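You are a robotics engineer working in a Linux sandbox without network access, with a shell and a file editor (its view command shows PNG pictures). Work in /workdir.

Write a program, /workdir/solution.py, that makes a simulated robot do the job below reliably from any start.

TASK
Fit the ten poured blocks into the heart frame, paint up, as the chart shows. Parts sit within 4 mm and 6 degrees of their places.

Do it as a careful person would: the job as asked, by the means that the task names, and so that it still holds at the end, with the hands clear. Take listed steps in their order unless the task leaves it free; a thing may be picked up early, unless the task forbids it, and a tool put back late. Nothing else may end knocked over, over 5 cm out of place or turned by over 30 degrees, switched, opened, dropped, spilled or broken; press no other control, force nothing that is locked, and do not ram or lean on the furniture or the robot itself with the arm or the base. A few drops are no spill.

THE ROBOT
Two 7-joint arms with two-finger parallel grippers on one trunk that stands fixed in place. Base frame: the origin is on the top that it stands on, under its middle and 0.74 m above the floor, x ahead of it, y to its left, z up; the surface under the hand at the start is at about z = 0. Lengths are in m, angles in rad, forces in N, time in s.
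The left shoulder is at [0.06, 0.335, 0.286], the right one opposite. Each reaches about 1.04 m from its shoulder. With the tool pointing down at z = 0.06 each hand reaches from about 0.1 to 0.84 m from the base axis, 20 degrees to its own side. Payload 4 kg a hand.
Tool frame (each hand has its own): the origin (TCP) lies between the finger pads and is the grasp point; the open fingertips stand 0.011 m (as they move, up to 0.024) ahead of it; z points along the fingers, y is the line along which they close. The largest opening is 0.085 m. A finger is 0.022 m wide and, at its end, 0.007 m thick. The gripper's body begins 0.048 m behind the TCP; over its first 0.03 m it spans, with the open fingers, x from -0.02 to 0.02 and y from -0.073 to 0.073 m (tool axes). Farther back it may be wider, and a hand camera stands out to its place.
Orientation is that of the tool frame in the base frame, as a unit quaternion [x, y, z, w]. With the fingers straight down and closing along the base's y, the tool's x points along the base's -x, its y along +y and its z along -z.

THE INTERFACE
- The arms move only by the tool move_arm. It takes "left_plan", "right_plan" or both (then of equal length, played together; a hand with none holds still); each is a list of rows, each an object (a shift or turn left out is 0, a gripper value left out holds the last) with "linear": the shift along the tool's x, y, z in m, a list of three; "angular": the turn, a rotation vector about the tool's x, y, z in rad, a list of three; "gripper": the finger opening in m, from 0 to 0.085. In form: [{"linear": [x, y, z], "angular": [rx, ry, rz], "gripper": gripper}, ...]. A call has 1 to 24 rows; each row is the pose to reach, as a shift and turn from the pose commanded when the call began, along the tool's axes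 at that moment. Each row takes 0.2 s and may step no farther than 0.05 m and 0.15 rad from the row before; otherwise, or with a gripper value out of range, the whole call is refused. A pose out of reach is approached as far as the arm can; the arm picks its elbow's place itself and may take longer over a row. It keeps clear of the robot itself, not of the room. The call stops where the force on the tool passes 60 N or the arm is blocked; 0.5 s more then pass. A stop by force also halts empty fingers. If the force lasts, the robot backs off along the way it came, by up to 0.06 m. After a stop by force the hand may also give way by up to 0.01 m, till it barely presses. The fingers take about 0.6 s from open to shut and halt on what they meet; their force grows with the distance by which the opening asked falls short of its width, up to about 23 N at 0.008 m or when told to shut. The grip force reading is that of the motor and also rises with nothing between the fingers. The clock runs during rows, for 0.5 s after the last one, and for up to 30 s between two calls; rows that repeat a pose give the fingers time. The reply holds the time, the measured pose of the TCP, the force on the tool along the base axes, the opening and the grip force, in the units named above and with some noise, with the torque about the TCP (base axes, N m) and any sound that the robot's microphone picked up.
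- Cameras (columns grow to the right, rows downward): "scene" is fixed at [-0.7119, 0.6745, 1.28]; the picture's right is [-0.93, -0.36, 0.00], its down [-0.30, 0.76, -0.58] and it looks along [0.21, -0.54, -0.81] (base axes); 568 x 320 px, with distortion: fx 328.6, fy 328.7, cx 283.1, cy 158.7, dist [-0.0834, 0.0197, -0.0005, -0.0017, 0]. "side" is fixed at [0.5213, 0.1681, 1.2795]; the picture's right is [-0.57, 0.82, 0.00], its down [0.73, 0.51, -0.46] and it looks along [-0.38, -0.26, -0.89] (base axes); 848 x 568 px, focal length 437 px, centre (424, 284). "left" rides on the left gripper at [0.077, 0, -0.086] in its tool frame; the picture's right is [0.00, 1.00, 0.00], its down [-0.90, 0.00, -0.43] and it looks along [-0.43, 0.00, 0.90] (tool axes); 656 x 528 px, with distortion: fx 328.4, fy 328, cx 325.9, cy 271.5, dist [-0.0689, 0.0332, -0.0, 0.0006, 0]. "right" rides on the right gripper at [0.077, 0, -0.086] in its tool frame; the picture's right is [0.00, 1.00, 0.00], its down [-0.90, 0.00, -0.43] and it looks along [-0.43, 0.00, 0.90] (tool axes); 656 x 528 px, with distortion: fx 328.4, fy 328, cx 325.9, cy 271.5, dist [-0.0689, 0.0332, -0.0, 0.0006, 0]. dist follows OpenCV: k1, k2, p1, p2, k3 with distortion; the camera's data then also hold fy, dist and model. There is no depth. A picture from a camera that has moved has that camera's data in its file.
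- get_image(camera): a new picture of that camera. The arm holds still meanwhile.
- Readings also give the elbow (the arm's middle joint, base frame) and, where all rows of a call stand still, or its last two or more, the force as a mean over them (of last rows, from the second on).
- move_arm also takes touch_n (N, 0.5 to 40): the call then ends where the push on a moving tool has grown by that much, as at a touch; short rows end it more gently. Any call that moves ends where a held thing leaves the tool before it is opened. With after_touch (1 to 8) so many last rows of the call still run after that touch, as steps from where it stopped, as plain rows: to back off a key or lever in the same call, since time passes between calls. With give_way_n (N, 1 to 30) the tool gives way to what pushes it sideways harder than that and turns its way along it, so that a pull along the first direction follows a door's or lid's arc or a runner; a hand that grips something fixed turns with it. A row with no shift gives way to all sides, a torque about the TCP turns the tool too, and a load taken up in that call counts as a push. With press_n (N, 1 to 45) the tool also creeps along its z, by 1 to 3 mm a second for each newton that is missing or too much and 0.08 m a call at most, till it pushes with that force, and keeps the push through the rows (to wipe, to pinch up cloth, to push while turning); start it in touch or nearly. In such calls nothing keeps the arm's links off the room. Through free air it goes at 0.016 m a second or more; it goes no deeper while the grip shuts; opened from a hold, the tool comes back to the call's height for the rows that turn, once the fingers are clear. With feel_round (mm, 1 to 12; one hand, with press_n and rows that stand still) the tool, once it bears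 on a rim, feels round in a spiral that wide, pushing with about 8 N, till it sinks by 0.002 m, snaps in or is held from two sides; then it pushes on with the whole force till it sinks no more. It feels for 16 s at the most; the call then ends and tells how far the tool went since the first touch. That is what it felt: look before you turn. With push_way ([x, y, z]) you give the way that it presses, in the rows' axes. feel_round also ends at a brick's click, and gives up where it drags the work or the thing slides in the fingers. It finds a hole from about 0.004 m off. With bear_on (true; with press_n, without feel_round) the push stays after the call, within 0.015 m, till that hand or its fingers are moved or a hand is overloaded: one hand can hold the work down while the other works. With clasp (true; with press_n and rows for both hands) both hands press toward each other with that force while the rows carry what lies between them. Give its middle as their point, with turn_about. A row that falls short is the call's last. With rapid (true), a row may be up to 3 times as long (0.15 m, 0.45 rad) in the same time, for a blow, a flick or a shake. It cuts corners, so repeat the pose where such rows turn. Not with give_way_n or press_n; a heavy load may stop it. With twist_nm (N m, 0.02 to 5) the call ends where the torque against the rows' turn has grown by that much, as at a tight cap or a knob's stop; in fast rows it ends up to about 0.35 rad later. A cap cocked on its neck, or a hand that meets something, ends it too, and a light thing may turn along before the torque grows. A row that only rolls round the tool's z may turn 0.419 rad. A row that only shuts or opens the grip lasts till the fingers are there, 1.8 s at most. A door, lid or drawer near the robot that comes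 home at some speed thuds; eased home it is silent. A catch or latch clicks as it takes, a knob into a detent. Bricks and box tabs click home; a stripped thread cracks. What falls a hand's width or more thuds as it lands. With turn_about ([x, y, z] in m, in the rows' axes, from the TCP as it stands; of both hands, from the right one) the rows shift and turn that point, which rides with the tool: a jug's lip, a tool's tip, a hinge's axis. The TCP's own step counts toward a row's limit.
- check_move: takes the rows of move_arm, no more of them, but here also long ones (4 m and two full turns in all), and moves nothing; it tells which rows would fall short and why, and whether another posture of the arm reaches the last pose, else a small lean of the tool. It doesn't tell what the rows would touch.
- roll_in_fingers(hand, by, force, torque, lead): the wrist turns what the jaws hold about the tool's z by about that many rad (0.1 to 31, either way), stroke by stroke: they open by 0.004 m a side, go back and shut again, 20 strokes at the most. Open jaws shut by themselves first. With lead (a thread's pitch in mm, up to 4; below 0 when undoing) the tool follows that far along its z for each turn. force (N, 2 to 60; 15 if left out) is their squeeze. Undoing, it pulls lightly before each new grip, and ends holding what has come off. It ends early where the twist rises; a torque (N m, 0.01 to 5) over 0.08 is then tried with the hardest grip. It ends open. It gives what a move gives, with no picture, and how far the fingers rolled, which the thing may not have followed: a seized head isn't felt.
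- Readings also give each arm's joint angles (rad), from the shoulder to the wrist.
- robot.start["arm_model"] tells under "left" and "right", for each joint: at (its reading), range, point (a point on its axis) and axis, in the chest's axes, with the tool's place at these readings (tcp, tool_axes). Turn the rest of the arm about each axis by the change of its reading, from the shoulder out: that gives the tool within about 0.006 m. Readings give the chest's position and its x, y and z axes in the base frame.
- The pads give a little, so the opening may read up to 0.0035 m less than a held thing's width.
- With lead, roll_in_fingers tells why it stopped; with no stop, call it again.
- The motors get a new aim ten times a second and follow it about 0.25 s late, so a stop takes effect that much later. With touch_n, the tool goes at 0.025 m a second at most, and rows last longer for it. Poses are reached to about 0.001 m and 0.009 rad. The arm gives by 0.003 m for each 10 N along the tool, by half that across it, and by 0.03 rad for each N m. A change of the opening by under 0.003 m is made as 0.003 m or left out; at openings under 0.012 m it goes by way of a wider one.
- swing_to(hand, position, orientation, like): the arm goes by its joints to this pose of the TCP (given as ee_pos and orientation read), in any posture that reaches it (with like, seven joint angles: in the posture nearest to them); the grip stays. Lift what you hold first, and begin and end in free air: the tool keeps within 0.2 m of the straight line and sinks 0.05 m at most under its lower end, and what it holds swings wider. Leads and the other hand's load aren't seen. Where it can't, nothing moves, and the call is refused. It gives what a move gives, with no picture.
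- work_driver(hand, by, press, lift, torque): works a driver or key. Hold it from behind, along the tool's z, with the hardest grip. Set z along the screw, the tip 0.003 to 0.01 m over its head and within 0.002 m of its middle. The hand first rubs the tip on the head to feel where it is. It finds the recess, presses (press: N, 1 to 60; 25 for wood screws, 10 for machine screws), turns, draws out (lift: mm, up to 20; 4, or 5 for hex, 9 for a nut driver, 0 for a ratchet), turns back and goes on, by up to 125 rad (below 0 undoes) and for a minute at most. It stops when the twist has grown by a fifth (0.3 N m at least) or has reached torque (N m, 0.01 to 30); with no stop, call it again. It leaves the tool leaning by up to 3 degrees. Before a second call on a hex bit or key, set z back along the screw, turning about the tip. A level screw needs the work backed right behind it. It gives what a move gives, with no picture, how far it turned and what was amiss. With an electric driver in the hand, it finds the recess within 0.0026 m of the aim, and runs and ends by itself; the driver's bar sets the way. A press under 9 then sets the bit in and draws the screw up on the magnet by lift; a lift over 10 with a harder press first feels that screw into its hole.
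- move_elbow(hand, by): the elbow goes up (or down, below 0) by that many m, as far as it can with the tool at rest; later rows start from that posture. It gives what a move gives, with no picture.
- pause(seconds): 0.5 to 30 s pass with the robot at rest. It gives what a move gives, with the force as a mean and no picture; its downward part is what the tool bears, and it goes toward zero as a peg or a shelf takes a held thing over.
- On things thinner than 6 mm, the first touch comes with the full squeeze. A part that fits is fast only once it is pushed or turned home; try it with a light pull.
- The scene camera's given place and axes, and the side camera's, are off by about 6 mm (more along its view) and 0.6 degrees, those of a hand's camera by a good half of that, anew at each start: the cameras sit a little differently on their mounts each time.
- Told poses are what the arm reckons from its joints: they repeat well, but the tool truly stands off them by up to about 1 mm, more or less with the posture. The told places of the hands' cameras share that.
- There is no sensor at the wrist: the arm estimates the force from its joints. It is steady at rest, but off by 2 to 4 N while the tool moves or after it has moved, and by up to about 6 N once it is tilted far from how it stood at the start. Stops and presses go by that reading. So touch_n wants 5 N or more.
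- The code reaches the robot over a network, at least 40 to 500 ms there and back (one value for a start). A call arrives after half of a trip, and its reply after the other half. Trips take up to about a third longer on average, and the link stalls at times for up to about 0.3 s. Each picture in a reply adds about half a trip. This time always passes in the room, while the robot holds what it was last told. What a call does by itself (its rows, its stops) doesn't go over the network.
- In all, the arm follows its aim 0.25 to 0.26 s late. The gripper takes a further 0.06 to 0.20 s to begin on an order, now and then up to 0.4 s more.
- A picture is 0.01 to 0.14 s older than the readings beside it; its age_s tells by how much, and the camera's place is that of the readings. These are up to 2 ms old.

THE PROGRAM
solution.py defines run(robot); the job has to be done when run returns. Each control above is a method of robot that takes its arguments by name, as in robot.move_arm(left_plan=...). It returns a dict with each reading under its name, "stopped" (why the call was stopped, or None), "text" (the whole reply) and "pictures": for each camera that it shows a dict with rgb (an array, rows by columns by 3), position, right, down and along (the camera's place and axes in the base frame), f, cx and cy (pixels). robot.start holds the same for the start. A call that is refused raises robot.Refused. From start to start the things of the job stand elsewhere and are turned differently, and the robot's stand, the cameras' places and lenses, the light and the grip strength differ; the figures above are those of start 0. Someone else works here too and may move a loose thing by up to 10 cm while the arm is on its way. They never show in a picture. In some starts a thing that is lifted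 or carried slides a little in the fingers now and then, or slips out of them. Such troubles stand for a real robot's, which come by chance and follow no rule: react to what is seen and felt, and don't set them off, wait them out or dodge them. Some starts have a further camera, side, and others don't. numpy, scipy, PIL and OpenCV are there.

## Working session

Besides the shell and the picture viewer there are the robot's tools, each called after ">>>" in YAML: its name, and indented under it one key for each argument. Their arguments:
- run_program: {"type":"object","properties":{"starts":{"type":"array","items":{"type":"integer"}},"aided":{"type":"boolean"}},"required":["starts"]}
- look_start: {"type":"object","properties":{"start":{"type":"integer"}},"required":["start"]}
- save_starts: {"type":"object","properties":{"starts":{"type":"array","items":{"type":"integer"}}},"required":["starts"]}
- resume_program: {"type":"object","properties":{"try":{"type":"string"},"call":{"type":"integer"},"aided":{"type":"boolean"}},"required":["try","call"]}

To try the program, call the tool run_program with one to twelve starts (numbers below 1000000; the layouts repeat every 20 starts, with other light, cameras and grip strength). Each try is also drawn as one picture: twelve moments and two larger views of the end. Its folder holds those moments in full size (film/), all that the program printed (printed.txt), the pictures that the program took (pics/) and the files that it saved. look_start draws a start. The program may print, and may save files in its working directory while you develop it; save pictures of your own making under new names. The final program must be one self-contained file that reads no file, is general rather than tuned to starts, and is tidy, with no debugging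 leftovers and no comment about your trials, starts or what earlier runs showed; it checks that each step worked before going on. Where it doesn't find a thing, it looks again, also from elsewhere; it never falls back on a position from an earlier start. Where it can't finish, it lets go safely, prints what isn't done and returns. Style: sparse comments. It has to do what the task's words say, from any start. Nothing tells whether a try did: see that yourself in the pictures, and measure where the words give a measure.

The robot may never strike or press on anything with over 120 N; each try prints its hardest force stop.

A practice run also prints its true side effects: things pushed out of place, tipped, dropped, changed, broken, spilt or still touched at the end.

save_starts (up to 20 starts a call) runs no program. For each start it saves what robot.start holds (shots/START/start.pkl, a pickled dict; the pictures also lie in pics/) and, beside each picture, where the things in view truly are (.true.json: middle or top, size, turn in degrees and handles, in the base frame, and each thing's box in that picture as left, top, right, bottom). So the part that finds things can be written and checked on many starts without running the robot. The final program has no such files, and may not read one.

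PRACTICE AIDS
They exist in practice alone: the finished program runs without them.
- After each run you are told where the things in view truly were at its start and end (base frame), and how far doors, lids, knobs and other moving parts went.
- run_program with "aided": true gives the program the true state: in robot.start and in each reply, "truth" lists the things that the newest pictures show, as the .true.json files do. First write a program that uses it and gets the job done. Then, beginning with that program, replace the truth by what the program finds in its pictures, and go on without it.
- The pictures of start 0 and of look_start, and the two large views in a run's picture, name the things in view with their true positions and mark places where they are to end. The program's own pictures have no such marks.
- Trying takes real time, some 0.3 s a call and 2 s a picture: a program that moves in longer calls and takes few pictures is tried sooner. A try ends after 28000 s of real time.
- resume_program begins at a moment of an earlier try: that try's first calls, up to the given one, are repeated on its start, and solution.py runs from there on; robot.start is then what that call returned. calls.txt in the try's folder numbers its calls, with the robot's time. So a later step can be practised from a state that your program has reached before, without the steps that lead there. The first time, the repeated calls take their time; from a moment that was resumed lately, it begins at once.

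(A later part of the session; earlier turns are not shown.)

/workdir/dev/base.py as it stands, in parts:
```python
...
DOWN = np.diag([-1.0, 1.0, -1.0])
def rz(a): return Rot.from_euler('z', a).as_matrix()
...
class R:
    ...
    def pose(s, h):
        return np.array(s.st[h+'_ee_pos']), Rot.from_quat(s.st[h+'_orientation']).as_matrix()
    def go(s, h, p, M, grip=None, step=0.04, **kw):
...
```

View /workdir/runs/003_start0/film.png

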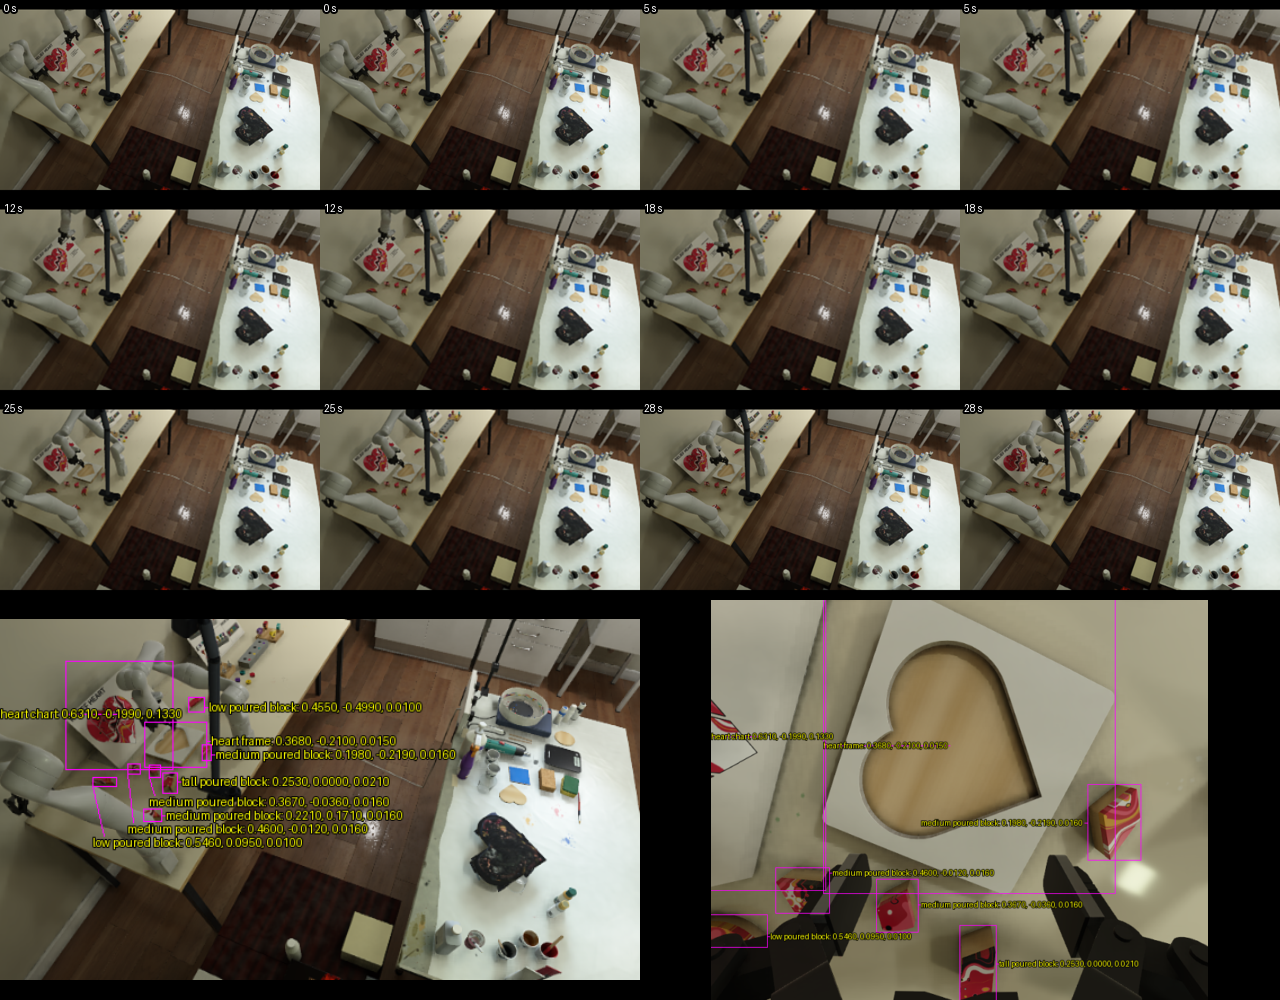

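```bash
cd /workdir; python3 -c "
import cv2,numpy as np
d='runs/003_start0/pics/'
a=[cv2.imread(d+f'{k:03d}_right.png') for k in (4,6,8,11,13,16)]
a=[cv2.rotate(x,cv2.ROTATE_180) for x in a]
cv2.imwrite('v/a.png',np.vstack([np.hstack(a[:3]),np.hstack(a[3:])]))
"
```

```text
(no output)
```

View /workdir/v/a.png

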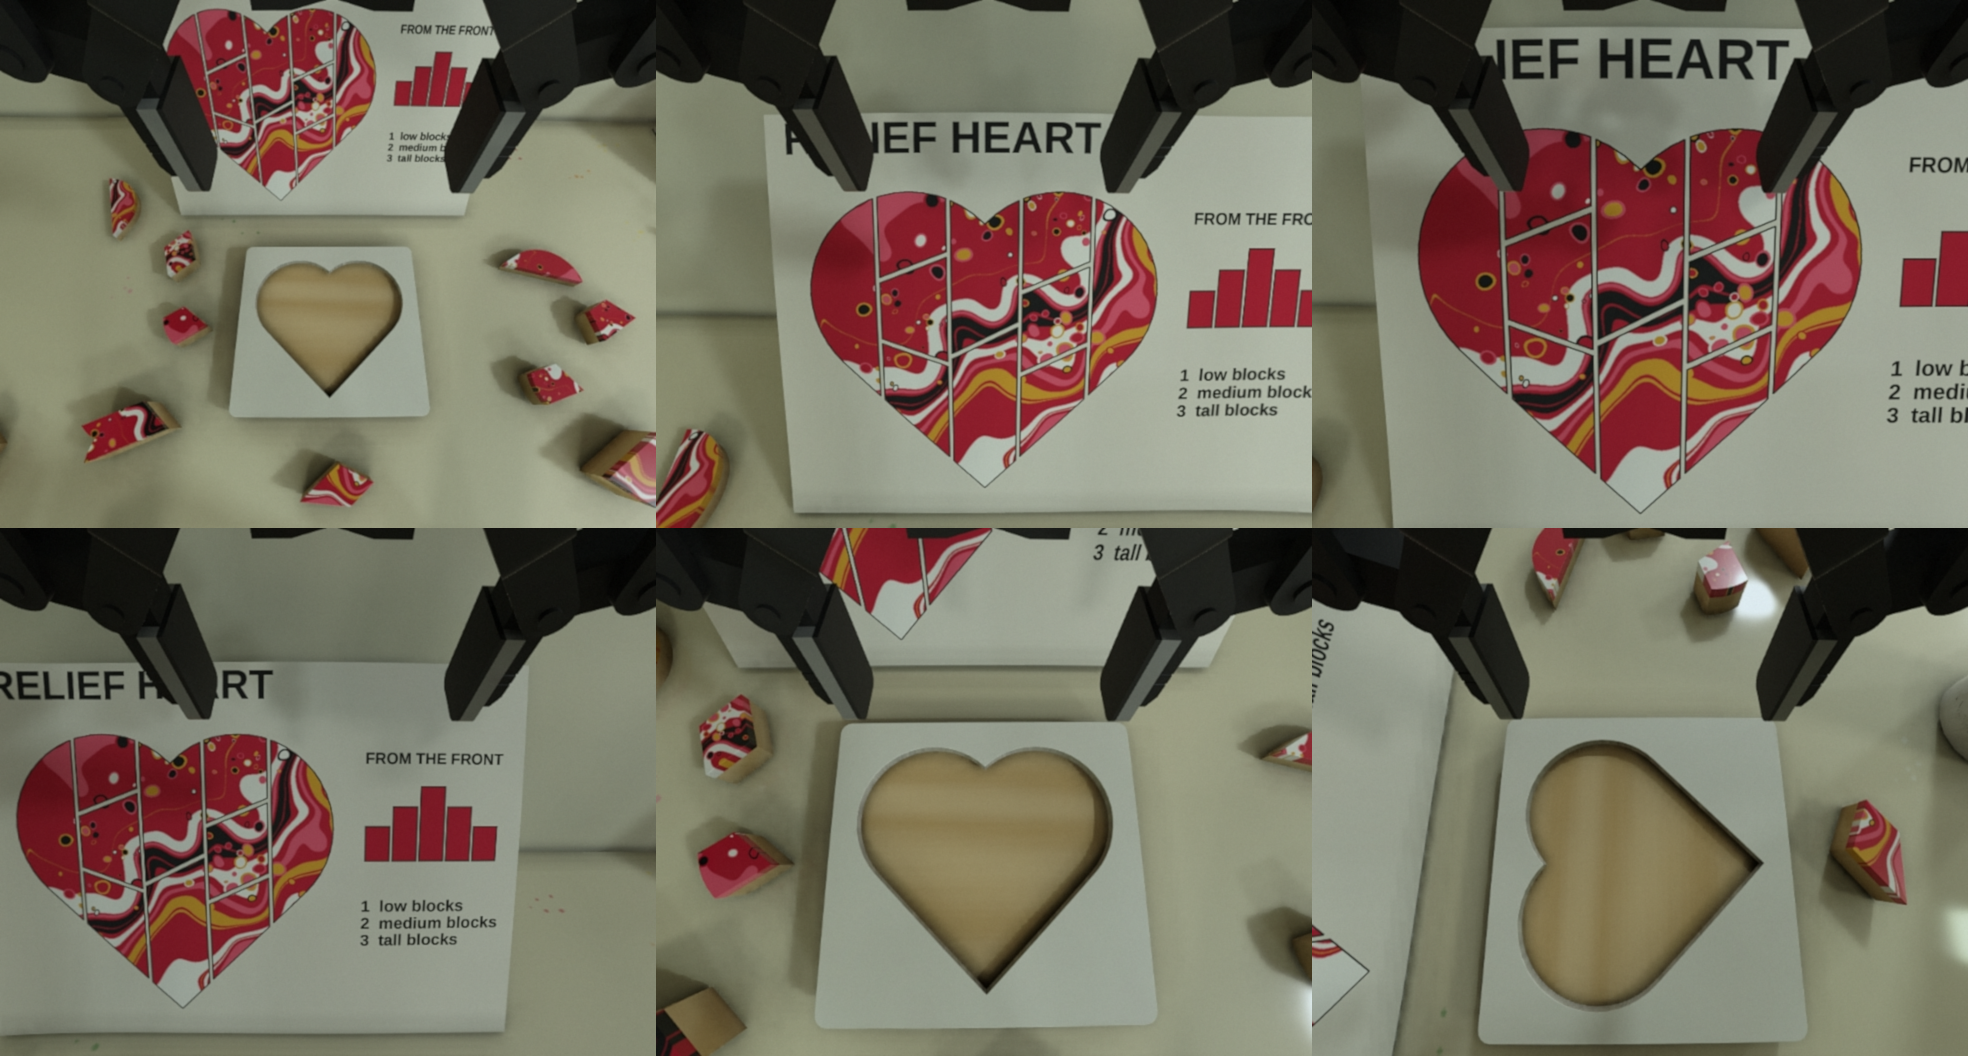

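```bash
cd /workdir; cat > dev/cam.py <<'EOF'
import numpy as np, cv2, pickle, json
from scipy.spatial.transform import Rotation as Rot
class Cam:
    def __init__(s, p):
        s.rgb = p.get('rgb'); s.c = np.array(p['position'], float)
        R = np.array([p['right'], p['down'], p['along']], float).T
        u,_,vt = np.linalg.svd(R); s.R = u@vt
        s.f = np.array([p['f'], p.get('fy', p['f'])]); s.pp = np.array([p['cx'], p['cy']]); s.k = np.array(p.get('dist', [0]*5), float)
    def proj_c(s, q):
        x = q[...,0]/q[...,2]; y = q[...,1]/q[...,2]; r2 = x*x+y*y; k1,k2,p1,p2,k3 = s.k
        g = 1+r2*(k1+r2*(k2+r2*k3))
        return np.stack([x*g+2*p1*x*y+p2*(r2+2*x*x), y*g+p1*(r2+2*y*y)+2*p2*x*y],-1)*s.f+s.pp
    def proj(s, P): return s.proj_c((np.asarray(P)-s.c)@s.R)
    def ray(s, uv):
        K=np.array([[s.f[0],0,s.pp[0]],[0,s.f[1],s.pp[1]],[0,0,1]])
        n=cv2.undistortPointsIter(np.asarray(uv,float).reshape(-1,1,2),K,s.k,None,None,(3,30,1e-9)).reshape(-1,2)
        return np.c_[n,np.ones(len(n))]@s.R.T
    def onz(s, uv, z):
        r=s.ray(uv); return s.c+r*((z-s.c[2])/r[:,2:3])
    def sample(s, P, img=None, interp=cv2.INTER_CUBIC):
        uv=s.proj(P).astype(np.float32)
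        return cv2.remap(s.rgb if img is None else img, uv[...,0], uv[...,1], interp)
def load(f):
    d=pickle.load(open(f,'rb')); return Cam(list(d['pictures'].values())[0])
def loadpng(f):
    p=json.load(open(f.replace('.png','.json'))); p['rgb']=cv2.imread(f)[...,::-1].copy(); return Cam(p)
EOF
cat > dev/t1.py <<'EOF'
import sys; sys.path.insert(0,'dev')
from cam import *
from scipy.optimize import least_squares
d='runs/003_start0/'
c1=load(d+'shot_001_chart.pkl'); c2=load(d+'shot_002_chart.pkl'); c3=load(d+'shot_003_chart.pkl'); c0=load(d+'shot_000_chart.pkl')
# chart plane: x = x0 + z*k ; fit by photoconsistency
def grid(x0,a,yaw,res=0.0005):
    u=np.arange(-0.02,0.44,res); v=np.arange(0.31,-0.01,-res); U,V=np.meshgrid(u,v)
    e1=np.array([np.sin(yaw),-np.cos(yaw),0]); e2=np.array([np.cos(a)*np.cos(yaw),np.cos(a)*np.sin(yaw),np.sin(a)])
    return np.array([x0,0.011,0])+U[...,None]*e1+V[...,None]*e2
def f(p):
    G=grid(*p,res=0.001)[90:290,40:250]
    a=[cv2.GaussianBlur(c.sample(G)[...,1].astype(np.float32),(0,0),sg) for c in (c1,c3,c0)]
    a=[(x-x.mean())/x.std() for x in a]
    return np.r_[(a[0]-a[1]).ravel(),(a[0]-a[2]).ravel()]
p=[0.535,np.radians(62),0]
for sg in (5,2,1):
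    p=least_squares(f,p,diff_step=None,x_scale=[.01,.1,.1],jac=lambda p:np.stack([(f(p+e)-f(p-e))/(2*e.sum()) for e in np.diag([5e-4,5e-3,5e-3])],1),loss='soft_l1',f_scale=.3).x; print(p[0],np.degrees(p[1:]))
G=grid(*p,res=0.0003)
cv2.imwrite('v/a.png',c3.sample(G)[...,::-1])
np.save('dev/chartp.npy',p)
EOF
python3 dev/t1.py
```

```text
0.5351741069102054 [58.11540314 -4.1106734 ]
0.5313543181647715 [58.75574647 -2.21289821]
0.530766407812336 [59.13397169 -1.68625879]
```

View /workdir/v/a.png

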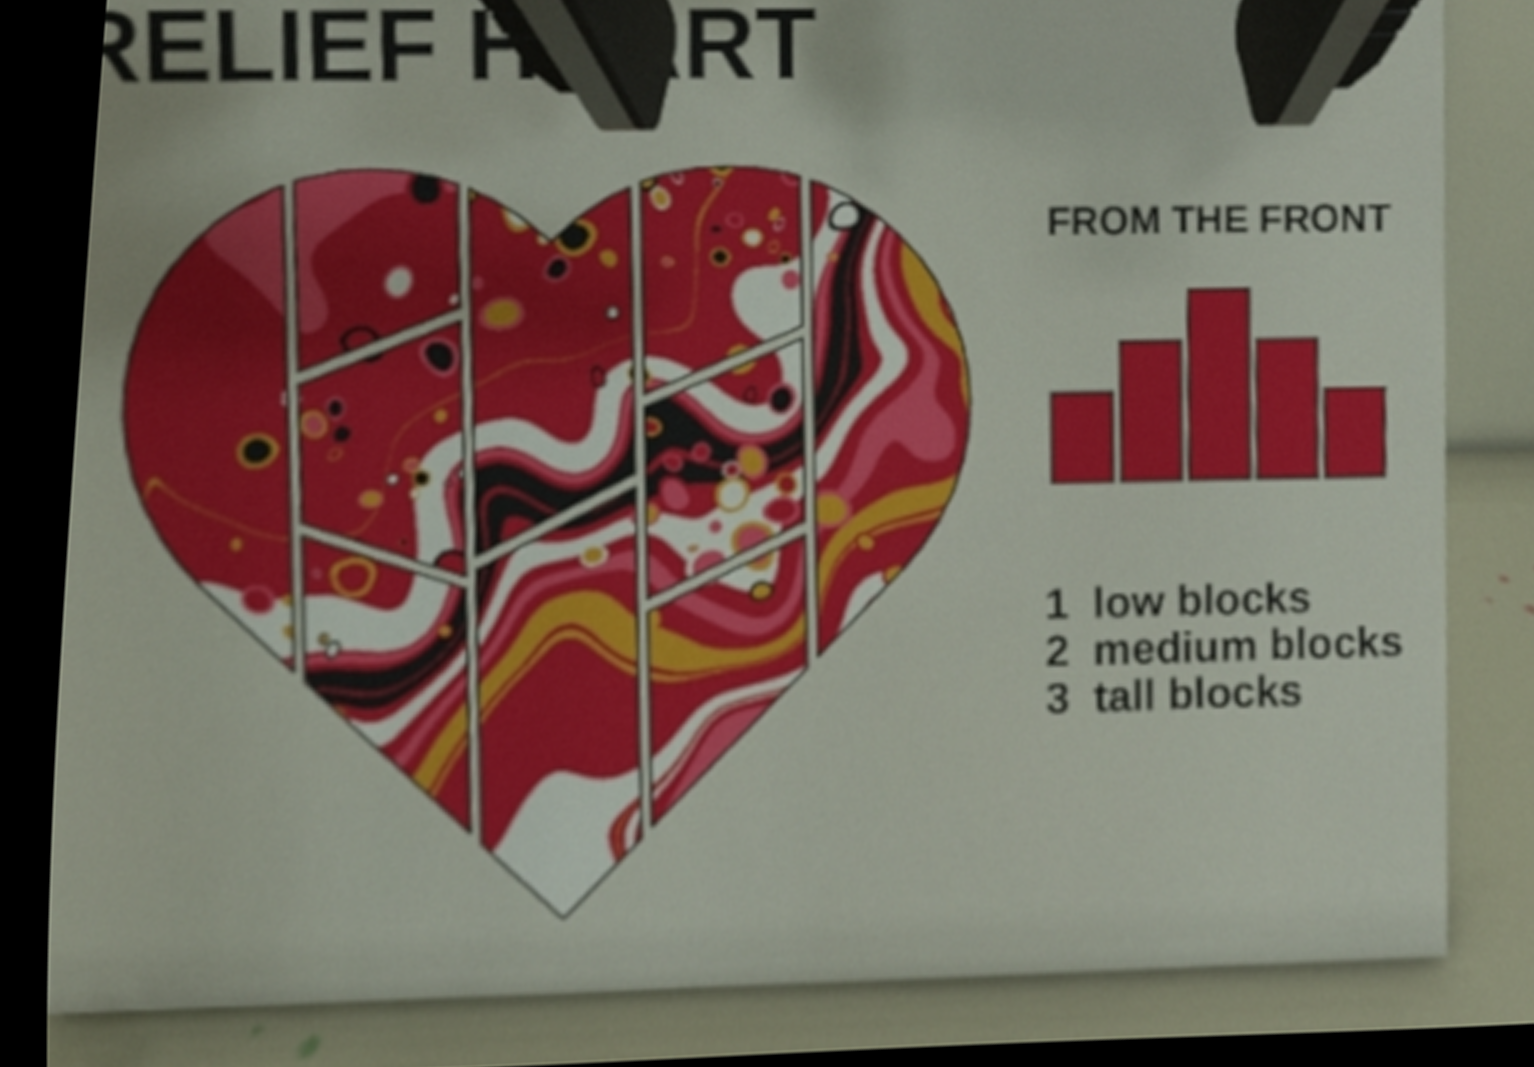

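```bash
cd /workdir; cat >> dev/base.py <<'EOF'
class Kin:
    def __init__(s, start, h):
        m = start['arm_model'][h]
        s.o = np.array(start['chest position']); s.at = np.array(m['at']); s.pt = np.array(m['point']) + s.o; s.ax = np.array(m['axis'])
        s.ax /= np.linalg.norm(s.ax, axis=1)[:, None]
        s.tcp = np.array(m['tcp']) + s.o; s.M = np.array(m['tool_axes']).T; s.rng = np.array(m['range'])
    def fk(s, q):
        Rm = np.eye(3); t = np.zeros(3); P = []; A = []
        for i in range(7):
            P.append(Rm @ s.pt[i] + t); A.append(Rm @ s.ax[i])
            r = Rot.from_rotvec(s.ax[i] * (q[i] - s.at[i])).as_matrix()
            t = t + Rm @ (s.pt[i] - r @ s.pt[i]); Rm = Rm @ r
        return Rm @ s.tcp + t, Rm @ s.M, np.array(P), np.array(A)
    def ik(s, p, M, q0, q3=0.0):
        q = np.array(q0, float); q[2] = q3; fr = [0, 1, 3, 4, 5, 6]
        for _ in range(100):
            t, Rm, P, A = s.fk(q)
            e = np.r_[p - t, Rot.from_matrix(M @ Rm.T).as_rotvec() * 0.3]
            J = np.r_[np.cross(A, t - P).T, A.T * 0.3][:, fr]
            d = J.T @ np.linalg.solve(J @ J.T + 1e-4 * np.eye(6), e)
            q[fr] += d * min(1, 0.4 / np.abs(d).max())
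            if np.abs(e).max() < 1e-4: break
        return q, np.abs(e).max()
EOF
cat dev/base.py > solution.py; cat >> solution.py <<'EOF'
def chk(r, h, p, M):
    p0, M0 = r.pose(h)
    d = M0.T @ (np.array(p) - p0); w = Rot.from_matrix(M0.T @ M).as_rotvec()
    t0=time.time()
    o = r.r.check_move(**{h+'_plan': [dict(linear=list(map(float,d)), angular=list(map(float,w)))]})
    print('CHK', h, p, {k:v for k,v in o.items() if k not in('truth','pictures')}, round(time.time()-t0,2))
def run(robot):
    r = R(robot)
    K = {h: Kin(robot.start, h) for h in ('left', 'right')}
    for h, p in (('right', [0.35, -0.4, 0.3]), ('left', [0.35, 0.4, 0.3])):
        sg = 1 if h == 'left' else -1
        M = rz(sg*1.57) @ DOWN
        q, e = K[h].ik(np.array(p), M, [0, 0.4, 0, 1.6, 0, 1.2, 1.5])
        print(h, q.round(3), e)
        o = robot.swing_to(hand=h, position=p, orientation=list(map(float,Rot.from_matrix(M).as_quat())), like=list(map(float,q)))
        r.st.update(o); print(o['text'])
    for p in ([0.4,-0.2,0.04],[0.094,-0.454,0.04],[0.002,-0.179,0.04],[0.094,-0.088,0.04],[0.019,0.127,0.04],[0.2,-0.2,0.04],[0.25,-0.2,0.04]):
        for h in ('left','right'):
            chk(r, h, p, r.pose(h)[1])
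    M = rz(-1.57) @ DOWN
    r.go('right', [0.37, -0.21, 0.2], M)
    r.go('right', [0.37, -0.21, 0.08], M)
    r.go('right', [0.37, -0.21, 0.08], M)
    r.go('right', [0.37, -0.21, 0.08], M)
    r.go('right', [0.37, -0.21, 0.08], M)
    def rel(lin, ang=(0,0,0), n=1):
        p0, M0 = r.pose('right')
        o = robot.move_arm(right_plan=[dict(linear=list(lin), angular=list(ang))]*n); r.st.update(o)
        p1, M1 = r.pose('right')
        print('rel', lin, ang, (M0.T@(p1-p0)*1000).round(2), (Rot.from_matrix(M0.T@M1).as_rotvec()*1000).round(1), o['right_ft_force'], o['right_joint angles'], o['right_orientation'])
    rel((0,0,0), n=3)
    for k in range(4): rel((0.0005,0,0))
    for k in range(4): rel((-0.0005,0,0))
    for k in range(4): rel((0,0.0005,0))
    for k in range(4): rel((0,-0.0005,0))
    for k in range(4): rel((0,0,0),(0,0,0.005))
    for k in range(4): rel((0,0,0),(0,0,-0.005))
    for k in range(3): rel((0,0,0.01))
    for k in range(3): rel((0,0,-0.01))
    for yaw in (-2.5,-3.5,-4.5,-5.5,-4,-2.5,-1.57):
        r.go('right', [0.37, -0.21, 0.2], rz(yaw)@DOWN)
    for p in ([0.3,-0.55,0.2],[0.55,-0.5,0.2],[0.3,0.0,0.2],[0.37,-0.21,0.2]):
        r.go('right', p, M)
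EOF
```

```text
(no output)
```

>>> run_program:
  starts: [0]

```text
start 0: the program ran to its end; ended at 80 s after 63 calls; force stops 0; side effects: none; picture: runs/004_start0/film.png
truly, at the start (base frame, m): heart frame middle [0.368, -0.21, 0.015], turned -89.0 degrees; low poured block middle [0.455, -0.499, 0.01], turned 166.0 degrees; medium poured block middle [0.221, 0.171, 0.016], turned -110.0 degrees; medium poured block middle [0.374, -0.555, 0.016], turned -150.0 degrees; medium poured block middle [0.367, -0.036, 0.016], turned 33.0 degrees; tall poured block middle [0.22, -0.533, 0.021], turned 31.0 degrees; tall poured block middle [0.253, 0.0, 0.021], turned 22.0 degrees; medium poured block middle [0.198, -0.219, 0.016], turned -139.0 degrees; medium poured block middle [0.46, -0.012, 0.016], turned 109.0 degrees; medium poured block middle [0.3, -0.466, 0.016], turned 18.0 degrees; low poured block middle [0.546, 0.095, 0.01], turned -70.0 degrees; heart chart middle [0.631, -0.199, 0.133], turned -90.0 degrees
truly, at the end (base frame, m): heart frame middle [0.368, -0.21, 0.015], turned -89.0 degrees; low poured block middle [0.455, -0.499, 0.01], turned 166.0 degrees; medium poured block middle [0.221, 0.171, 0.016], turned -110.0 degrees; medium poured block middle [0.374, -0.555, 0.016], turned -150.0 degrees; medium poured block middle [0.367, -0.036, 0.016], turned 33.0 degrees; tall poured block middle [0.22, -0.533, 0.021], turned 31.0 degrees; tall poured block middle [0.253, 0.0, 0.021], turned 22.0 degrees; medium poured block middle [0.198, -0.219, 0.016], turned -139.0 degrees; medium poured block middle [0.46, -0.012, 0.016], turned 109.0 degrees; medium poured block middle [0.3, -0.466, 0.016],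 turned 18.0 degrees; low poured block middle [0.546, 0.095, 0.01], turned -70.0 degrees; heart chart middle [0.631, -0.199, 0.133], turned -90.0 degrees
0.001]
rel (0, 0, 0.01) (0, 0, 0) [-0.09  0.49  9.2 ] [0. 0. 0.] [0.7, -1.4, 0.3] [0.236, 0.538, -0.173, 2.215, 0.225, 0.403, 0.984] [0.705, 0.709, 0.0, 0.001]
rel (0, 0, -0.01) (0, 0, 0) [ 0.19 -0.08 -9.9 ] [-2.8  2.8  0. ] [1.1, -1.7, -0.1] [0.227, 0.51, -0.185, 2.21, 0.216, 0.435, 0.99] [0.705, 0.709, 0.002, 0.001]
rel (0, 0, -0.01) (0, 0, 0) [-0.19  0.44 -9.8 ] [0. 0. 0.] [0.4, -1.1, 0.0] [0.215, 0.485, -0.201, 2.199, 0.206, 0.471, 1.0] [0.705, 0.709, 0.002, 0.001]
rel (0, 0, -0.01) (0, 0, 0) [ 0.22 -0.86 -9.7 ] [2.8 0.  0. ] [0.5, -1.0, 0.5] [0.204, 0.459, -0.213, 2.192, 0.195, 0.504, 1.009] [0.705, 0.709, 0.001, 0.0]
go right [ 0.37 -0.21  0.2 ] n 7 err [ 0.4 -0.2  0.6] [-1.3 -2.5 -0.6] t 51.2 F [-0.7, -0.1, -0.5] w 0.0851 q [0.326, 0.194, -0.045, 2.021, 0.012, 0.925, 0.264] None [] 1.8
go right [ 0.37 -0.21  0.2 ] n 8 err [ 0.4 -0.2 -0.2] [ 3.9 -0.7 -1.5] t 53.6 F [-0.2, -1.1, -0.4] w 0.0851 q [0.443, 0.194, 0.096, 2.025, -0.026, 0.925, -0.695] None [] 2.0
go right [ 0.37 -0.21  0.2 ] n 8 err [-0.5  0.1 -0.5] [-4.4  1.   0.2] t 56.0 F [0.6, 0.0, -0.5] w 0.0851 q [0.569, 0.194, 0.236, 2.03, -0.052, 0.927, -1.663] None [] 1.8
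go right [ 0.37 -0.21  0.2 ] n 8 err [-0.1 -0.3 -0.2] [3.7 1.5 0.9] t 58.4 F [-0.6, -1.2, 0.5] w 0.0851 q [0.686, 0.195, 0.382, 2.035, -0.096, 0.927, -2.611] None [] 1.8
go right [ 0.37 -0.21  0.2 ] n 11 err [1.1 0.3 0.5] [-1.1  7.1  0. ] t 61.4 F [-1.5, -0.5, 0.3] w 0.0851 q [0.489, 0.197, 0.147, 2.018, -0.037, 0.935, -1.182] None [] 2.2
go right [ 0.37 -0.21  0.2 ] n 11 err [-0.5 -0.5 -0.1] [-0.  -6.3  5.7] t 64.4 F [0.7, 0.4, 0.7] w 0.0851 q [0.347, 0.19, -0.023, 2.028, 0.007, 0.918, 0.274] None [] 2.2
go right [ 0.37 -0.21  0.2 ] n 7 err [-0.1  0.3  0.2] [ 0.  -2.8 -3.6] t 66.7 F [-0.8, -1.2, 1.2] w 0.0851 q [0.225, 0.201, -0.168, 2.019, 0.044, 0.923, 1.152] None [] 2.1
go right [ 0.3  -0.55  0.2 ] n 9 err [0.1 0.6 0.4] [ 1.4  4.2 -3.6] t 70.0 F [0.0, 0.5, 0.3] w 0.0851 q [-0.527, 0.178, 0.253, 2.044, -0.054, 0.929, 2.375] None [] 2.7
go right [ 0.55 -0.5   0.2 ] n 7 err [-1.  -0.7  0.4] [-2.8 -2.8  2. ] t 73.0 F [-1.3, 0.7, 1.4] w 0.0851 q [-0.236, 0.578, 0.169, 1.421, -0.099, 1.148, 1.993] None [] 2.7
go right [0.3 0.  0.2] n 14 err [0.8 0.5 0.4] [1.4 1.4 2. ] t 77.3 F [1.1, -0.4, 0.2] w 0.0851 q [0.878, 0.354, -0.077, 1.792, 0.03, 0.995, 0.606] None [] 2.9
go right [ 0.37 -0.21  0.2 ] n 6 err [-0.6  0.4  0.7] [2.8 0.  2. ] t 80.1 F [-0.2, -0.4, 0.6] w 0.0851 q [0.396, 0.192, 0.035, 2.023, -0.012, 0.927, 1.218] None [] 2.5
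```

```bash
cd /workdir; cut -c1-420 runs/004_start0/printed.txt | grep -v "^chest\|_ft_\|finger_force\|grip_width" | head -78 | sed 's/, .stopped.: None//' | cut -c1-400
```

```text
right [-0.24  -0.002  0.     1.887  0.     1.256  1.812] 1.4596261949995082e-05
t: 3.5
left_ee_pos: [0.4334, 0.1531, 0.2669]
left_orientation: [0.0, 1.0, 0.0, 0.0]
left_joint angles: [-0.054, 0.367, -0.684, 1.632, 0.243, 1.229, 2.463]
left_elbow: [0.2071, 0.3451, 0.6799]
right_ee_pos: [0.3501, -0.4, 0.2995]
right_orientation: [0.708, 0.706, 0.0, -0.001]
right_joint angles: [-0.342, 0.003, -0.099, 1.883, 0.0, 1.258, 1.81]
right_elbow: [0.0589, -0.3351, 0.707]
left [-0.243 -0.002  0.     1.887 -0.     1.256  1.814] 1.4779127212094512e-05
t: 6.3
left_ee_pos: [0.3497, 0.4, 0.3003]
left_orientation: [-0.706, 0.708, -0.001, -0.002]
left_joint angles: [-0.307, 0.002, -0.063, 1.881, -0.002, 1.262, 1.817]
left_elbow: [0.059, 0.3348, 0.7072]
right_ee_pos: [0.3502, -0.3999, 0.2994]
right_orientation: [0.707, 0.707, -0.001, -0.001]
right_joint angles: [-0.342, 0.003, -0.101, 1.883, 0.0, 1.258, 1.812]
right_elbow: [0.0589, -0.3351, 0.707]
CHK left [0.4, -0.2, 0.04] {'stopped': None, 'text': 'every row is in reach', 'every row is in reach': ''} 0.59
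CHK right [0.4, -0.2, 0.04] {'stopped': None, 'text': 'every row is in reach', 'every row is in reach': ''} 0.24
CHK left [0.094, -0.454, 0.04] {'stopped': None, 'text': 'left hand would fall short: row 1 (row 1: the arm would meet the other arm; short by 0.229 m and 0.0 rad; no clear posture reaches the last pose from here)', 'left hand would fall short': 'row 1 (row 1: the arm would meet the other arm; short by 0.229 m and 0.0 rad; no clear posture reaches the last pose from here)'} 0.9
CHK right [0.094, -0.454, 0.04] {'stopped': None, 'text': 'right hand would fall short: row 1 (row 1: joint 4 at its end (1 is at the shoulder); short by 0.149 m and 0.0 rad; no clear posture reaches the last pose from here; it does with the tool turned by [0.367, 0.367, 0.0] rad about the base axes)', 'right hand would fall short': 'row 1 (row 1: joint 4 at its end (1 is at the shoulder); short b
CHK left [0.002, -0.179, 0.04] {'stopped': None, 'text': 'every row is in reach', 'every row is in reach': ''} 0.24
CHK right [0.002, -0.179, 0.04] {'stopped': None, 'text': "right hand would fall short: row 1 (row 1: the arm would meet the robot's body; short by 0.257 m and 0.0 rad; no clear posture reaches the last pose from here; it does with the tool turned by [-0.192, -0.192, 0.0] rad about the base axes)", 'right hand would fall short': "row 1 (row 1: the arm would meet the robot's body; short by 0.257 m 
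CHK left [0.094, -0.088, 0.04] {'stopped': None, 'text': 'every row is in reach', 'every row is in reach': ''} 0.22
CHK right [0.094, -0.088, 0.04] {'stopped': None, 'text': 'right hand would fall short: row 1 (row 1: joint 4 at its end (1 is at the shoulder); short by 0.132 m and 0.0 rad; another posture of the arm reaches the last pose)', 'right hand would fall short': 'row 1 (row 1: joint 4 at its end (1 is at the shoulder); short by 0.132 m and 0.0 rad; another posture of the arm reaches the last pose)'} 0.
CHK left [0.019, 0.127, 0.04] {'stopped': None, 'text': 'left hand would fall short: row 1 (row 1: joint 4 at its end (1 is at the shoulder); short by 0.25 m and 0.0 rad; no clear posture reaches the last pose from here; it does with the tool turned by [0.0, -0.262, 0.0] rad about the base axes)', 'left hand would fall short': 'row 1 (row 1: joint 4 at its end (1 is at the shoulder); short by 0.25
CHK right [0.019, 0.127, 0.04] {'stopped': None, 'text': "right hand would fall short: row 1 (row 1: the arm would meet the robot's body; short by 0.138 m and 0.0 rad; another posture of the arm reaches the last pose)", 'right hand would fall short': "row 1 (row 1: the arm would meet the robot's body; short by 0.138 m and 0.0 rad; another posture of the arm reaches the last pose)"} 0.59
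CHK left [0.2, -0.2, 0.04] {'stopped': None, 'text': 'every row is in reach', 'every row is in reach': ''} 0.37
CHK right [0.2, -0.2, 0.04] {'stopped': None, 'text': 'right hand would fall short: row 1 (row 1: joint 4 at its end (1 is at the shoulder); short by 0.099 m and 0.0 rad; no clear posture reaches the last pose from here; it does with the tool turned by [0.0, 0.262, 0.0] rad about the base axes)', 'right hand would fall short': 'row 1 (row 1: joint 4 at its end (1 is at the shoulder); short by 0.09
CHK left [0.25, -0.2, 0.04] {'stopped': None, 'text': 'every row is in reach', 'every row is in reach': ''} 0.24
CHK right [0.25, -0.2, 0.04] {'stopped': None, 'text': 'every row is in reach', 'every row is in reach': ''} 0.22
go right [ 0.37 -0.21  0.2 ] n 6 err [-0.4  0.4 -0.4] [-2.8 -0.  -3.6] t 12.8 F [-1.2, -0.4, -0.6] w 0.0851 q [0.145, 0.209, -0.265, 2.014, 0.072, 0.929, 1.122] None [] 1.3
go right [ 0.37 -0.21  0.08] n 3 err [0.7 0.  1.2] [ 1.4 -1.4  6.3] t 14.2 F [0.1, -1.0, 0.1] w 0.0851 q [0.204, 0.457, -0.209, 2.189, 0.188, 0.51, 1.021] None [] 1.3
go right [ 0.37 -0.21  0.08] n 1 err [-0.2 -0.2  0.1] [ 1.4 -4.2 -3.6] t 15.2 F [0.1, -0.7, 0.2] w 0.0851 q [0.208, 0.457, -0.204, 2.196, 0.188, 0.499, 1.011] None [] 0.8
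go right [ 0.37 -0.21  0.08] n 1 err [-0.1 -0.2  0. ] [-1.4  4.2 -2.2] t 16.2 F [0.1, 0.0, -0.1] w 0.0851 q [0.208, 0.461, -0.206, 2.187, 0.187, 0.515, 1.012] None [] 0.7
go right [ 0.37 -0.21  0.08] n 1 err [0.6 0.2 0. ] [ 1.4 -4.2  4.9] t 17.2 F [0.2, -0.8, -0.7] w 0.0851 q [0.206, 0.459, -0.208, 2.19, 0.19, 0.506, 1.016] None [] 0.7
rel (0, 0, 0) (0, 0, 0) [ 0.  -0.1  0.3] [ 1.4 -1.4 -0. ] [0.2, -0.8, -0.7] [0.208, 0.461, -0.208, 2.19, 0.19, 0.506, 1.016] [0.705, 0.709, 0.001, 0.001]
rel (0.0005, 0, 0) (0, 0, 0) [ 1.1  -0.39 -0.  ] [0. 0. 0.] [-0.3, -0.9, -0.5] [0.209, 0.461, -0.208, 2.19, 0.19, 0.506, 1.012] [0.705, 0.709, 0.001, 0.001]
rel (0.0005, 0, 0) (0, 0, 0) [-0.7  0.3  0.1] [0. 0. 0.] [-0.5, -0.7, -0.6] [0.208, 0.461, -0.208, 2.19, 0.19, 0.506, 1.014] [0.705, 0.709, 0.001, 0.001]
rel (0.0005, 0, 0) (0, 0, 0) [ 1.1  -0.29 -0.1 ] [0. 0. 0.] [-0.8, -0.9, -0.2] [0.211, 0.461, -0.208, 2.19, 0.19, 0.506, 1.011] [0.705, 0.709, 0.001, 0.001]
rel (0.0005, 0, 0) (0, 0, 0) [-0.1 -0.  -0. ] [0. 0. 0.] [-0.7, -0.9, -0.4] [0.211, 0.461, -0.208, 2.19, 0.19, 0.506, 1.011] [0.705, 0.709, 0.001, 0.001]
rel (-0.0005, 0, 0) (0, 0, 0) [0.1 0.  0. ] [0. 0. 0.] [-0.7, -0.9, -0.3] [0.211, 0.461, -0.208, 2.19, 0.19, 0.506, 1.011] [0.705, 0.709, 0.001, 0.001]
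rel (-0.0005, 0, 0) (0, 0, 0) [0. 0. 0.] [0. 0. 0.] [-0.8, -0.9, -0.2] [0.211, 0.461, -0.208, 2.19, 0.19, 0.506, 1.011] [0.705, 0.709, 0.001, 0.001]
rel (-0.0005, 0, 0) (0, 0, 0) [-1.2   0.39  0.  ] [0. 0. 0.] [-1.0, -0.9, 0.3] [0.208, 0.461, -0.208, 2.19, 0.19, 0.504, 1.014] [0.705, 0.709, 0.001, 0.001]
rel (-0.0005, 0, 0) (0, 0, 0) [ 0.  -0.1 -0. ] [0. 0. 0.] [-0.9, -0.9, 0.4] [0.208, 0.461, -0.208, 2.19, 0.19, 0.504, 1.014] [0.705, 0.709, 0.001, 0.001]
rel (0, 0.0005, 0) (0, 0, 0) [0. 0. 0.] [0. 0. 0.] [-0.8, -0.9, 0.2] [0.208, 0.461, -0.208, 2.19, 0.19, 0.504, 1.014] [0.705, 0.709, 0.001, 0.001]
rel (0, 0.0005, 0) (0, 0, 0) [-0.61  1.    0.  ] [0. 0. 0.] [-1.0, -0.9, 0.4] [0.204, 0.463, -0.208, 2.187, 0.19, 0.508, 1.018] [0.705, 0.709, 0.001, 0.001]
rel (0, 0.0005, 0) (0, 0, 0) [0. 0. 0.] [0. 0. 0.] [-1.0, -0.8, 0.5] [0.206, 0.463, -0.208, 2.187, 0.19, 0.506, 1.018] [0.705, 0.709, 0.001, 0.001]
rel (0, 0.0005, 0) (0, 0, 0) [0.19 1.1  0.2 ] [0. 0. 0.] [0.0, -1.7, 0.9] [0.206, 0.464, -0.208, 2.183, 0.19, 0.51, 1.018] [0.705, 0.709, 0.001, 0.001]
rel (0, -0.0005, 0) (0, 0, 0) [-0.1 -0.1 -0.2] [0. 0. 0.] [0.2, -1.9, 1.1] [0.206, 0.463, -0.208, 2.185, 0.19, 0.508, 1.018] [0.705, 0.709, 0.001, 0.001]
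rel (0, -0.0005, 0) (0, 0, 0) [-0.09 -1.   -0.  ] [0. 0. 0.] [0.2, -1.9, 1.5] [0.204, 0.461, -0.208, 2.189, 0.19, 0.506, 1.018] [0.705, 0.709, 0.001, 0.001]
rel (0, -0.0005, 0) (0, 0, 0) [-0.   0.1  0. ] [0. 0. 0.] [0.2, -2.1, 1.4] [0.204, 0.461, -0.208, 2.189, 0.19, 0.506, 1.018] [0.705, 0.709, 0.001, 0.001]
rel (0, -0.0005, 0) (0, 0, 0) [ 0.71 -1.5  -0.  ] [0. 0. 0.] [0.4, -1.2, 1.0] [0.208, 0.461, -0.208, 2.19, 0.19, 0.504, 1.014] [0.705, 0.709, 0.001, 0.001]
rel (0, 0, 0) (0, 0, 0.005) [0. 0. 0.] [0. 0. 0.] [0.5, -1.3, 0.8] [0.208, 0.461, -0.208, 2.19, 0.19, 0.504, 1.014] [0.705, 0.709, 0.001, 0.001]
rel (0, 0, 0) (0, 0, 0.005) [ 0.  -0.   0.1] [-0.  -0.   8.5] [0.9, -1.0, 0.8] [0.209, 0.461, -0.206, 2.19, 0.188, 0.504, 1.007] [0.708, 0.706, 0.001, 0.001]
rel (0, 0, 0) (0, 0, 0.005) [-0.1  0.   0. ] [ 2.8 -0.  11.3] [1.1, -0.6, 0.6] [0.211, 0.461, -0.202, 2.19, 0.187, 0.504, 1.0] [0.712, 0.702, 0.0, 0.0]
rel (0, 0, 0) (0, 0, 0.005) [0. 0. 0.] [ 0.   0.  -2.8] [1.1, -0.6, 0.7] [0.211, 0.459, -0.202, 2.192, 0.187, 0.504, 1.0] [0.711, 0.703, 0.0, 0.0]
rel (0, 0, 0) (0, 0, -0.005) [0. 0. 0.] [0. 0. 0.] [1.0, -0.8, 0.6] [0.211, 0.459, -0.202, 2.192, 0.187, 0.504, 1.0] [0.711, 0.703, 0.0, 0.0]
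rel (0, 0, 0) (0, 0, -0.005) [ 0.1 -0.   0. ] [-2.8  0.  -8.5] [1.3, -0.7, 0.7] [0.209, 0.461, -0.206, 2.192, 0.188, 0.504, 1.007] [0.708, 0.706, 0.001, 0.001]
rel (0, 0, 0) (0, 0, -0.005) [-0.1  0.   0. ] [0. 0. 0.] [1.1, -0.7, 0.5] [0.209, 0.461, -0.206, 2.192, 0.188, 0.504, 1.007] [0.708, 0.706, 0.001, 0.001]
rel (0, 0, 0) (0, 0, -0.005) [0. 0. 0.] [ 1.4 -1.4 -8.5] [1.0, -0.2, 0.4] [0.208, 0.461, -0.208, 2.19, 0.192, 0.504, 1.014] [0.705, 0.709, 0.0, 0.001]
rel (0, 0, 0.01) (0, 0, 0) [-0.28 -0.22  9.8 ] [0. 0. 0.] [1.0, -1.1, 0.6] [0.216, 0.485, -0.197, 2.201, 0.202, 0.471, 1.004] [0.705, 0.709, 0.0, 0.001]
rel (0, 0, 0.01) (0, 0, 0) [ 3.10e-01 -1.00e-02  1.04e+01] [0. 0. 0.] [-0.4, -0.9, 0.4] [0.227, 0.511, -0.185, 2.21, 0.215, 0.436, 0.993] [0.705, 0.709, 0.0, 0.001]
rel (0, 0, 0.01) (0, 0, 0) [-0.09  0.49  9.2 ] [0. 0. 0.] [0.7, -1.4, 0.3] [0.236, 0.538, -0.173, 2.215, 0.225, 0.403, 0.984] [0.705, 0.709, 0.0, 0.001]
rel (0, 0, -0.01) (0, 0, 0) [ 0.19 -0.08 -9.9 ] [-2.8  2.8  0. ] [1.1, -1.7, -0.1] [0.227, 0.51, -0.185, 2.21, 0.216, 0.435, 0.99] [0.705, 0.709, 0.002, 0.001]
rel (0, 0, -0.01) (0, 0, 0) [-0.19  0.44 -9.8 ] [0. 0. 0.] [0.4, -1.1, 0.0] [0.215, 0.485, -0.201, 2.199, 0.206, 0.471, 1.0] [0.705, 0.709, 0.002, 0.001]
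rel (0, 0, -0.01) (0, 0, 0) [ 0.22 -0.86 -9.7 ] [2.8 0.  0. ] [0.5, -1.0, 0.5] [0.204, 0.459, -0.213, 2.192, 0.195, 0.504, 1.009] [0.705, 0.709, 0.001, 0.0]
go right [ 0.37 -0.21  0.2 ] n 7 err [ 0.4 -0.2  0.6] [-1.3 -2.5 -0.6] t 51.2 F [-0.7, -0.1, -0.5] w 0.0851 q [0.326, 0.194, -0.045, 2.021, 0.012, 0.925, 0.264] None [] 1.8
go right [ 0.37 -0.21  0.2 ] n 8 err [ 0.4 -0.2 -0.2] [ 3.9 -0.7 -1.5] t 53.6 F [-0.2, -1.1, -0.4] w 0.0851 q [0.443, 0.194, 0.096, 2.025, -0.026, 0.925, -0.695] None [] 2.0
go right [ 0.37 -0.21  0.2 ] n 8 err [-0.5  0.1 -0.5] [-4.4  1.   0.2] t 56.0 F [0.6, 0.0, -0.5] w 0.0851 q [0.569, 0.194, 0.236, 2.03, -0.052, 0.927, -1.663] None [] 1.8
go right [ 0.37 -0.21  0.2 ] n 8 err [-0.1 -0.3 -0.2] [3.7 1.5 0.9] t 58.4 F [-0.6, -1.2, 0.5] w 0.0851 q [0.686, 0.195, 0.382, 2.035, -0.096, 0.927, -2.611] None [] 1.8
go right [ 0.37 -0.21  0.2 ] n 11 err [1.1 0.3 0.5] [-1.1  7.1  0. ] t 61.4 F [-1.5, -0.5, 0.3] w 0.0851 q [0.489, 0.197, 0.147, 2.018, -0.037, 0.935, -1.182] None [] 2.2
go right [ 0.37 -0.21  0.2 ] n 11 err [-0.5 -0.5 -0.1] [-0.  -6.3  5.7] t 64.4 F [0.7, 0.4, 0.7] w 0.0851 q [0.347, 0.19, -0.023, 2.028, 0.007, 0.918, 0.274] None [] 2.2
go right [ 0.37 -0.21  0.2 ] n 7 err [-0.1  0.3  0.2] [ 0.  -2.8 -3.6] t 66.7 F [-0.8, -1.2, 1.2] w 0.0851 q [0.225, 0.201, -0.168, 2.019, 0.044, 0.923, 1.152] None [] 2.1
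go right [ 0.3  -0.55  0.2 ] n 9 err [0.1 0.6 0.4] [ 1.4  4.2 -3.6] t 70.0 F [0.0, 0.5, 0.3] w 0.0851 q [-0.527, 0.178, 0.253, 2.044, -0.054, 0.929, 2.375] None [] 2.7
```

```bash
cd /workdir; cat > dev/t2.py <<'EOF'
import sys,glob; sys.path.insert(0,'dev')
from cam import *
d='runs/003_start0/'
ims=[]
for k in (4,7):
    c=load(glob.glob(d+f'shot_{k:03d}*')[0])
    u=np.arange(-0.12,0.12,0.00025); U,V=np.meshgrid(u,-u)
    a=np.radians(-89); e1=np.array([np.cos(a),np.sin(a),0]); e2=np.array([-np.sin(a),np.cos(a),0])
    ims.append(c.sample(np.array([0.368,-0.21,0.029])+U[...,None]*e1+V[...,None]*e2))
cv2.imwrite('v/a.png',np.hstack(ims)[...,::-1])
EOF
python3 dev/t2.py
```

```text
(no output)
```

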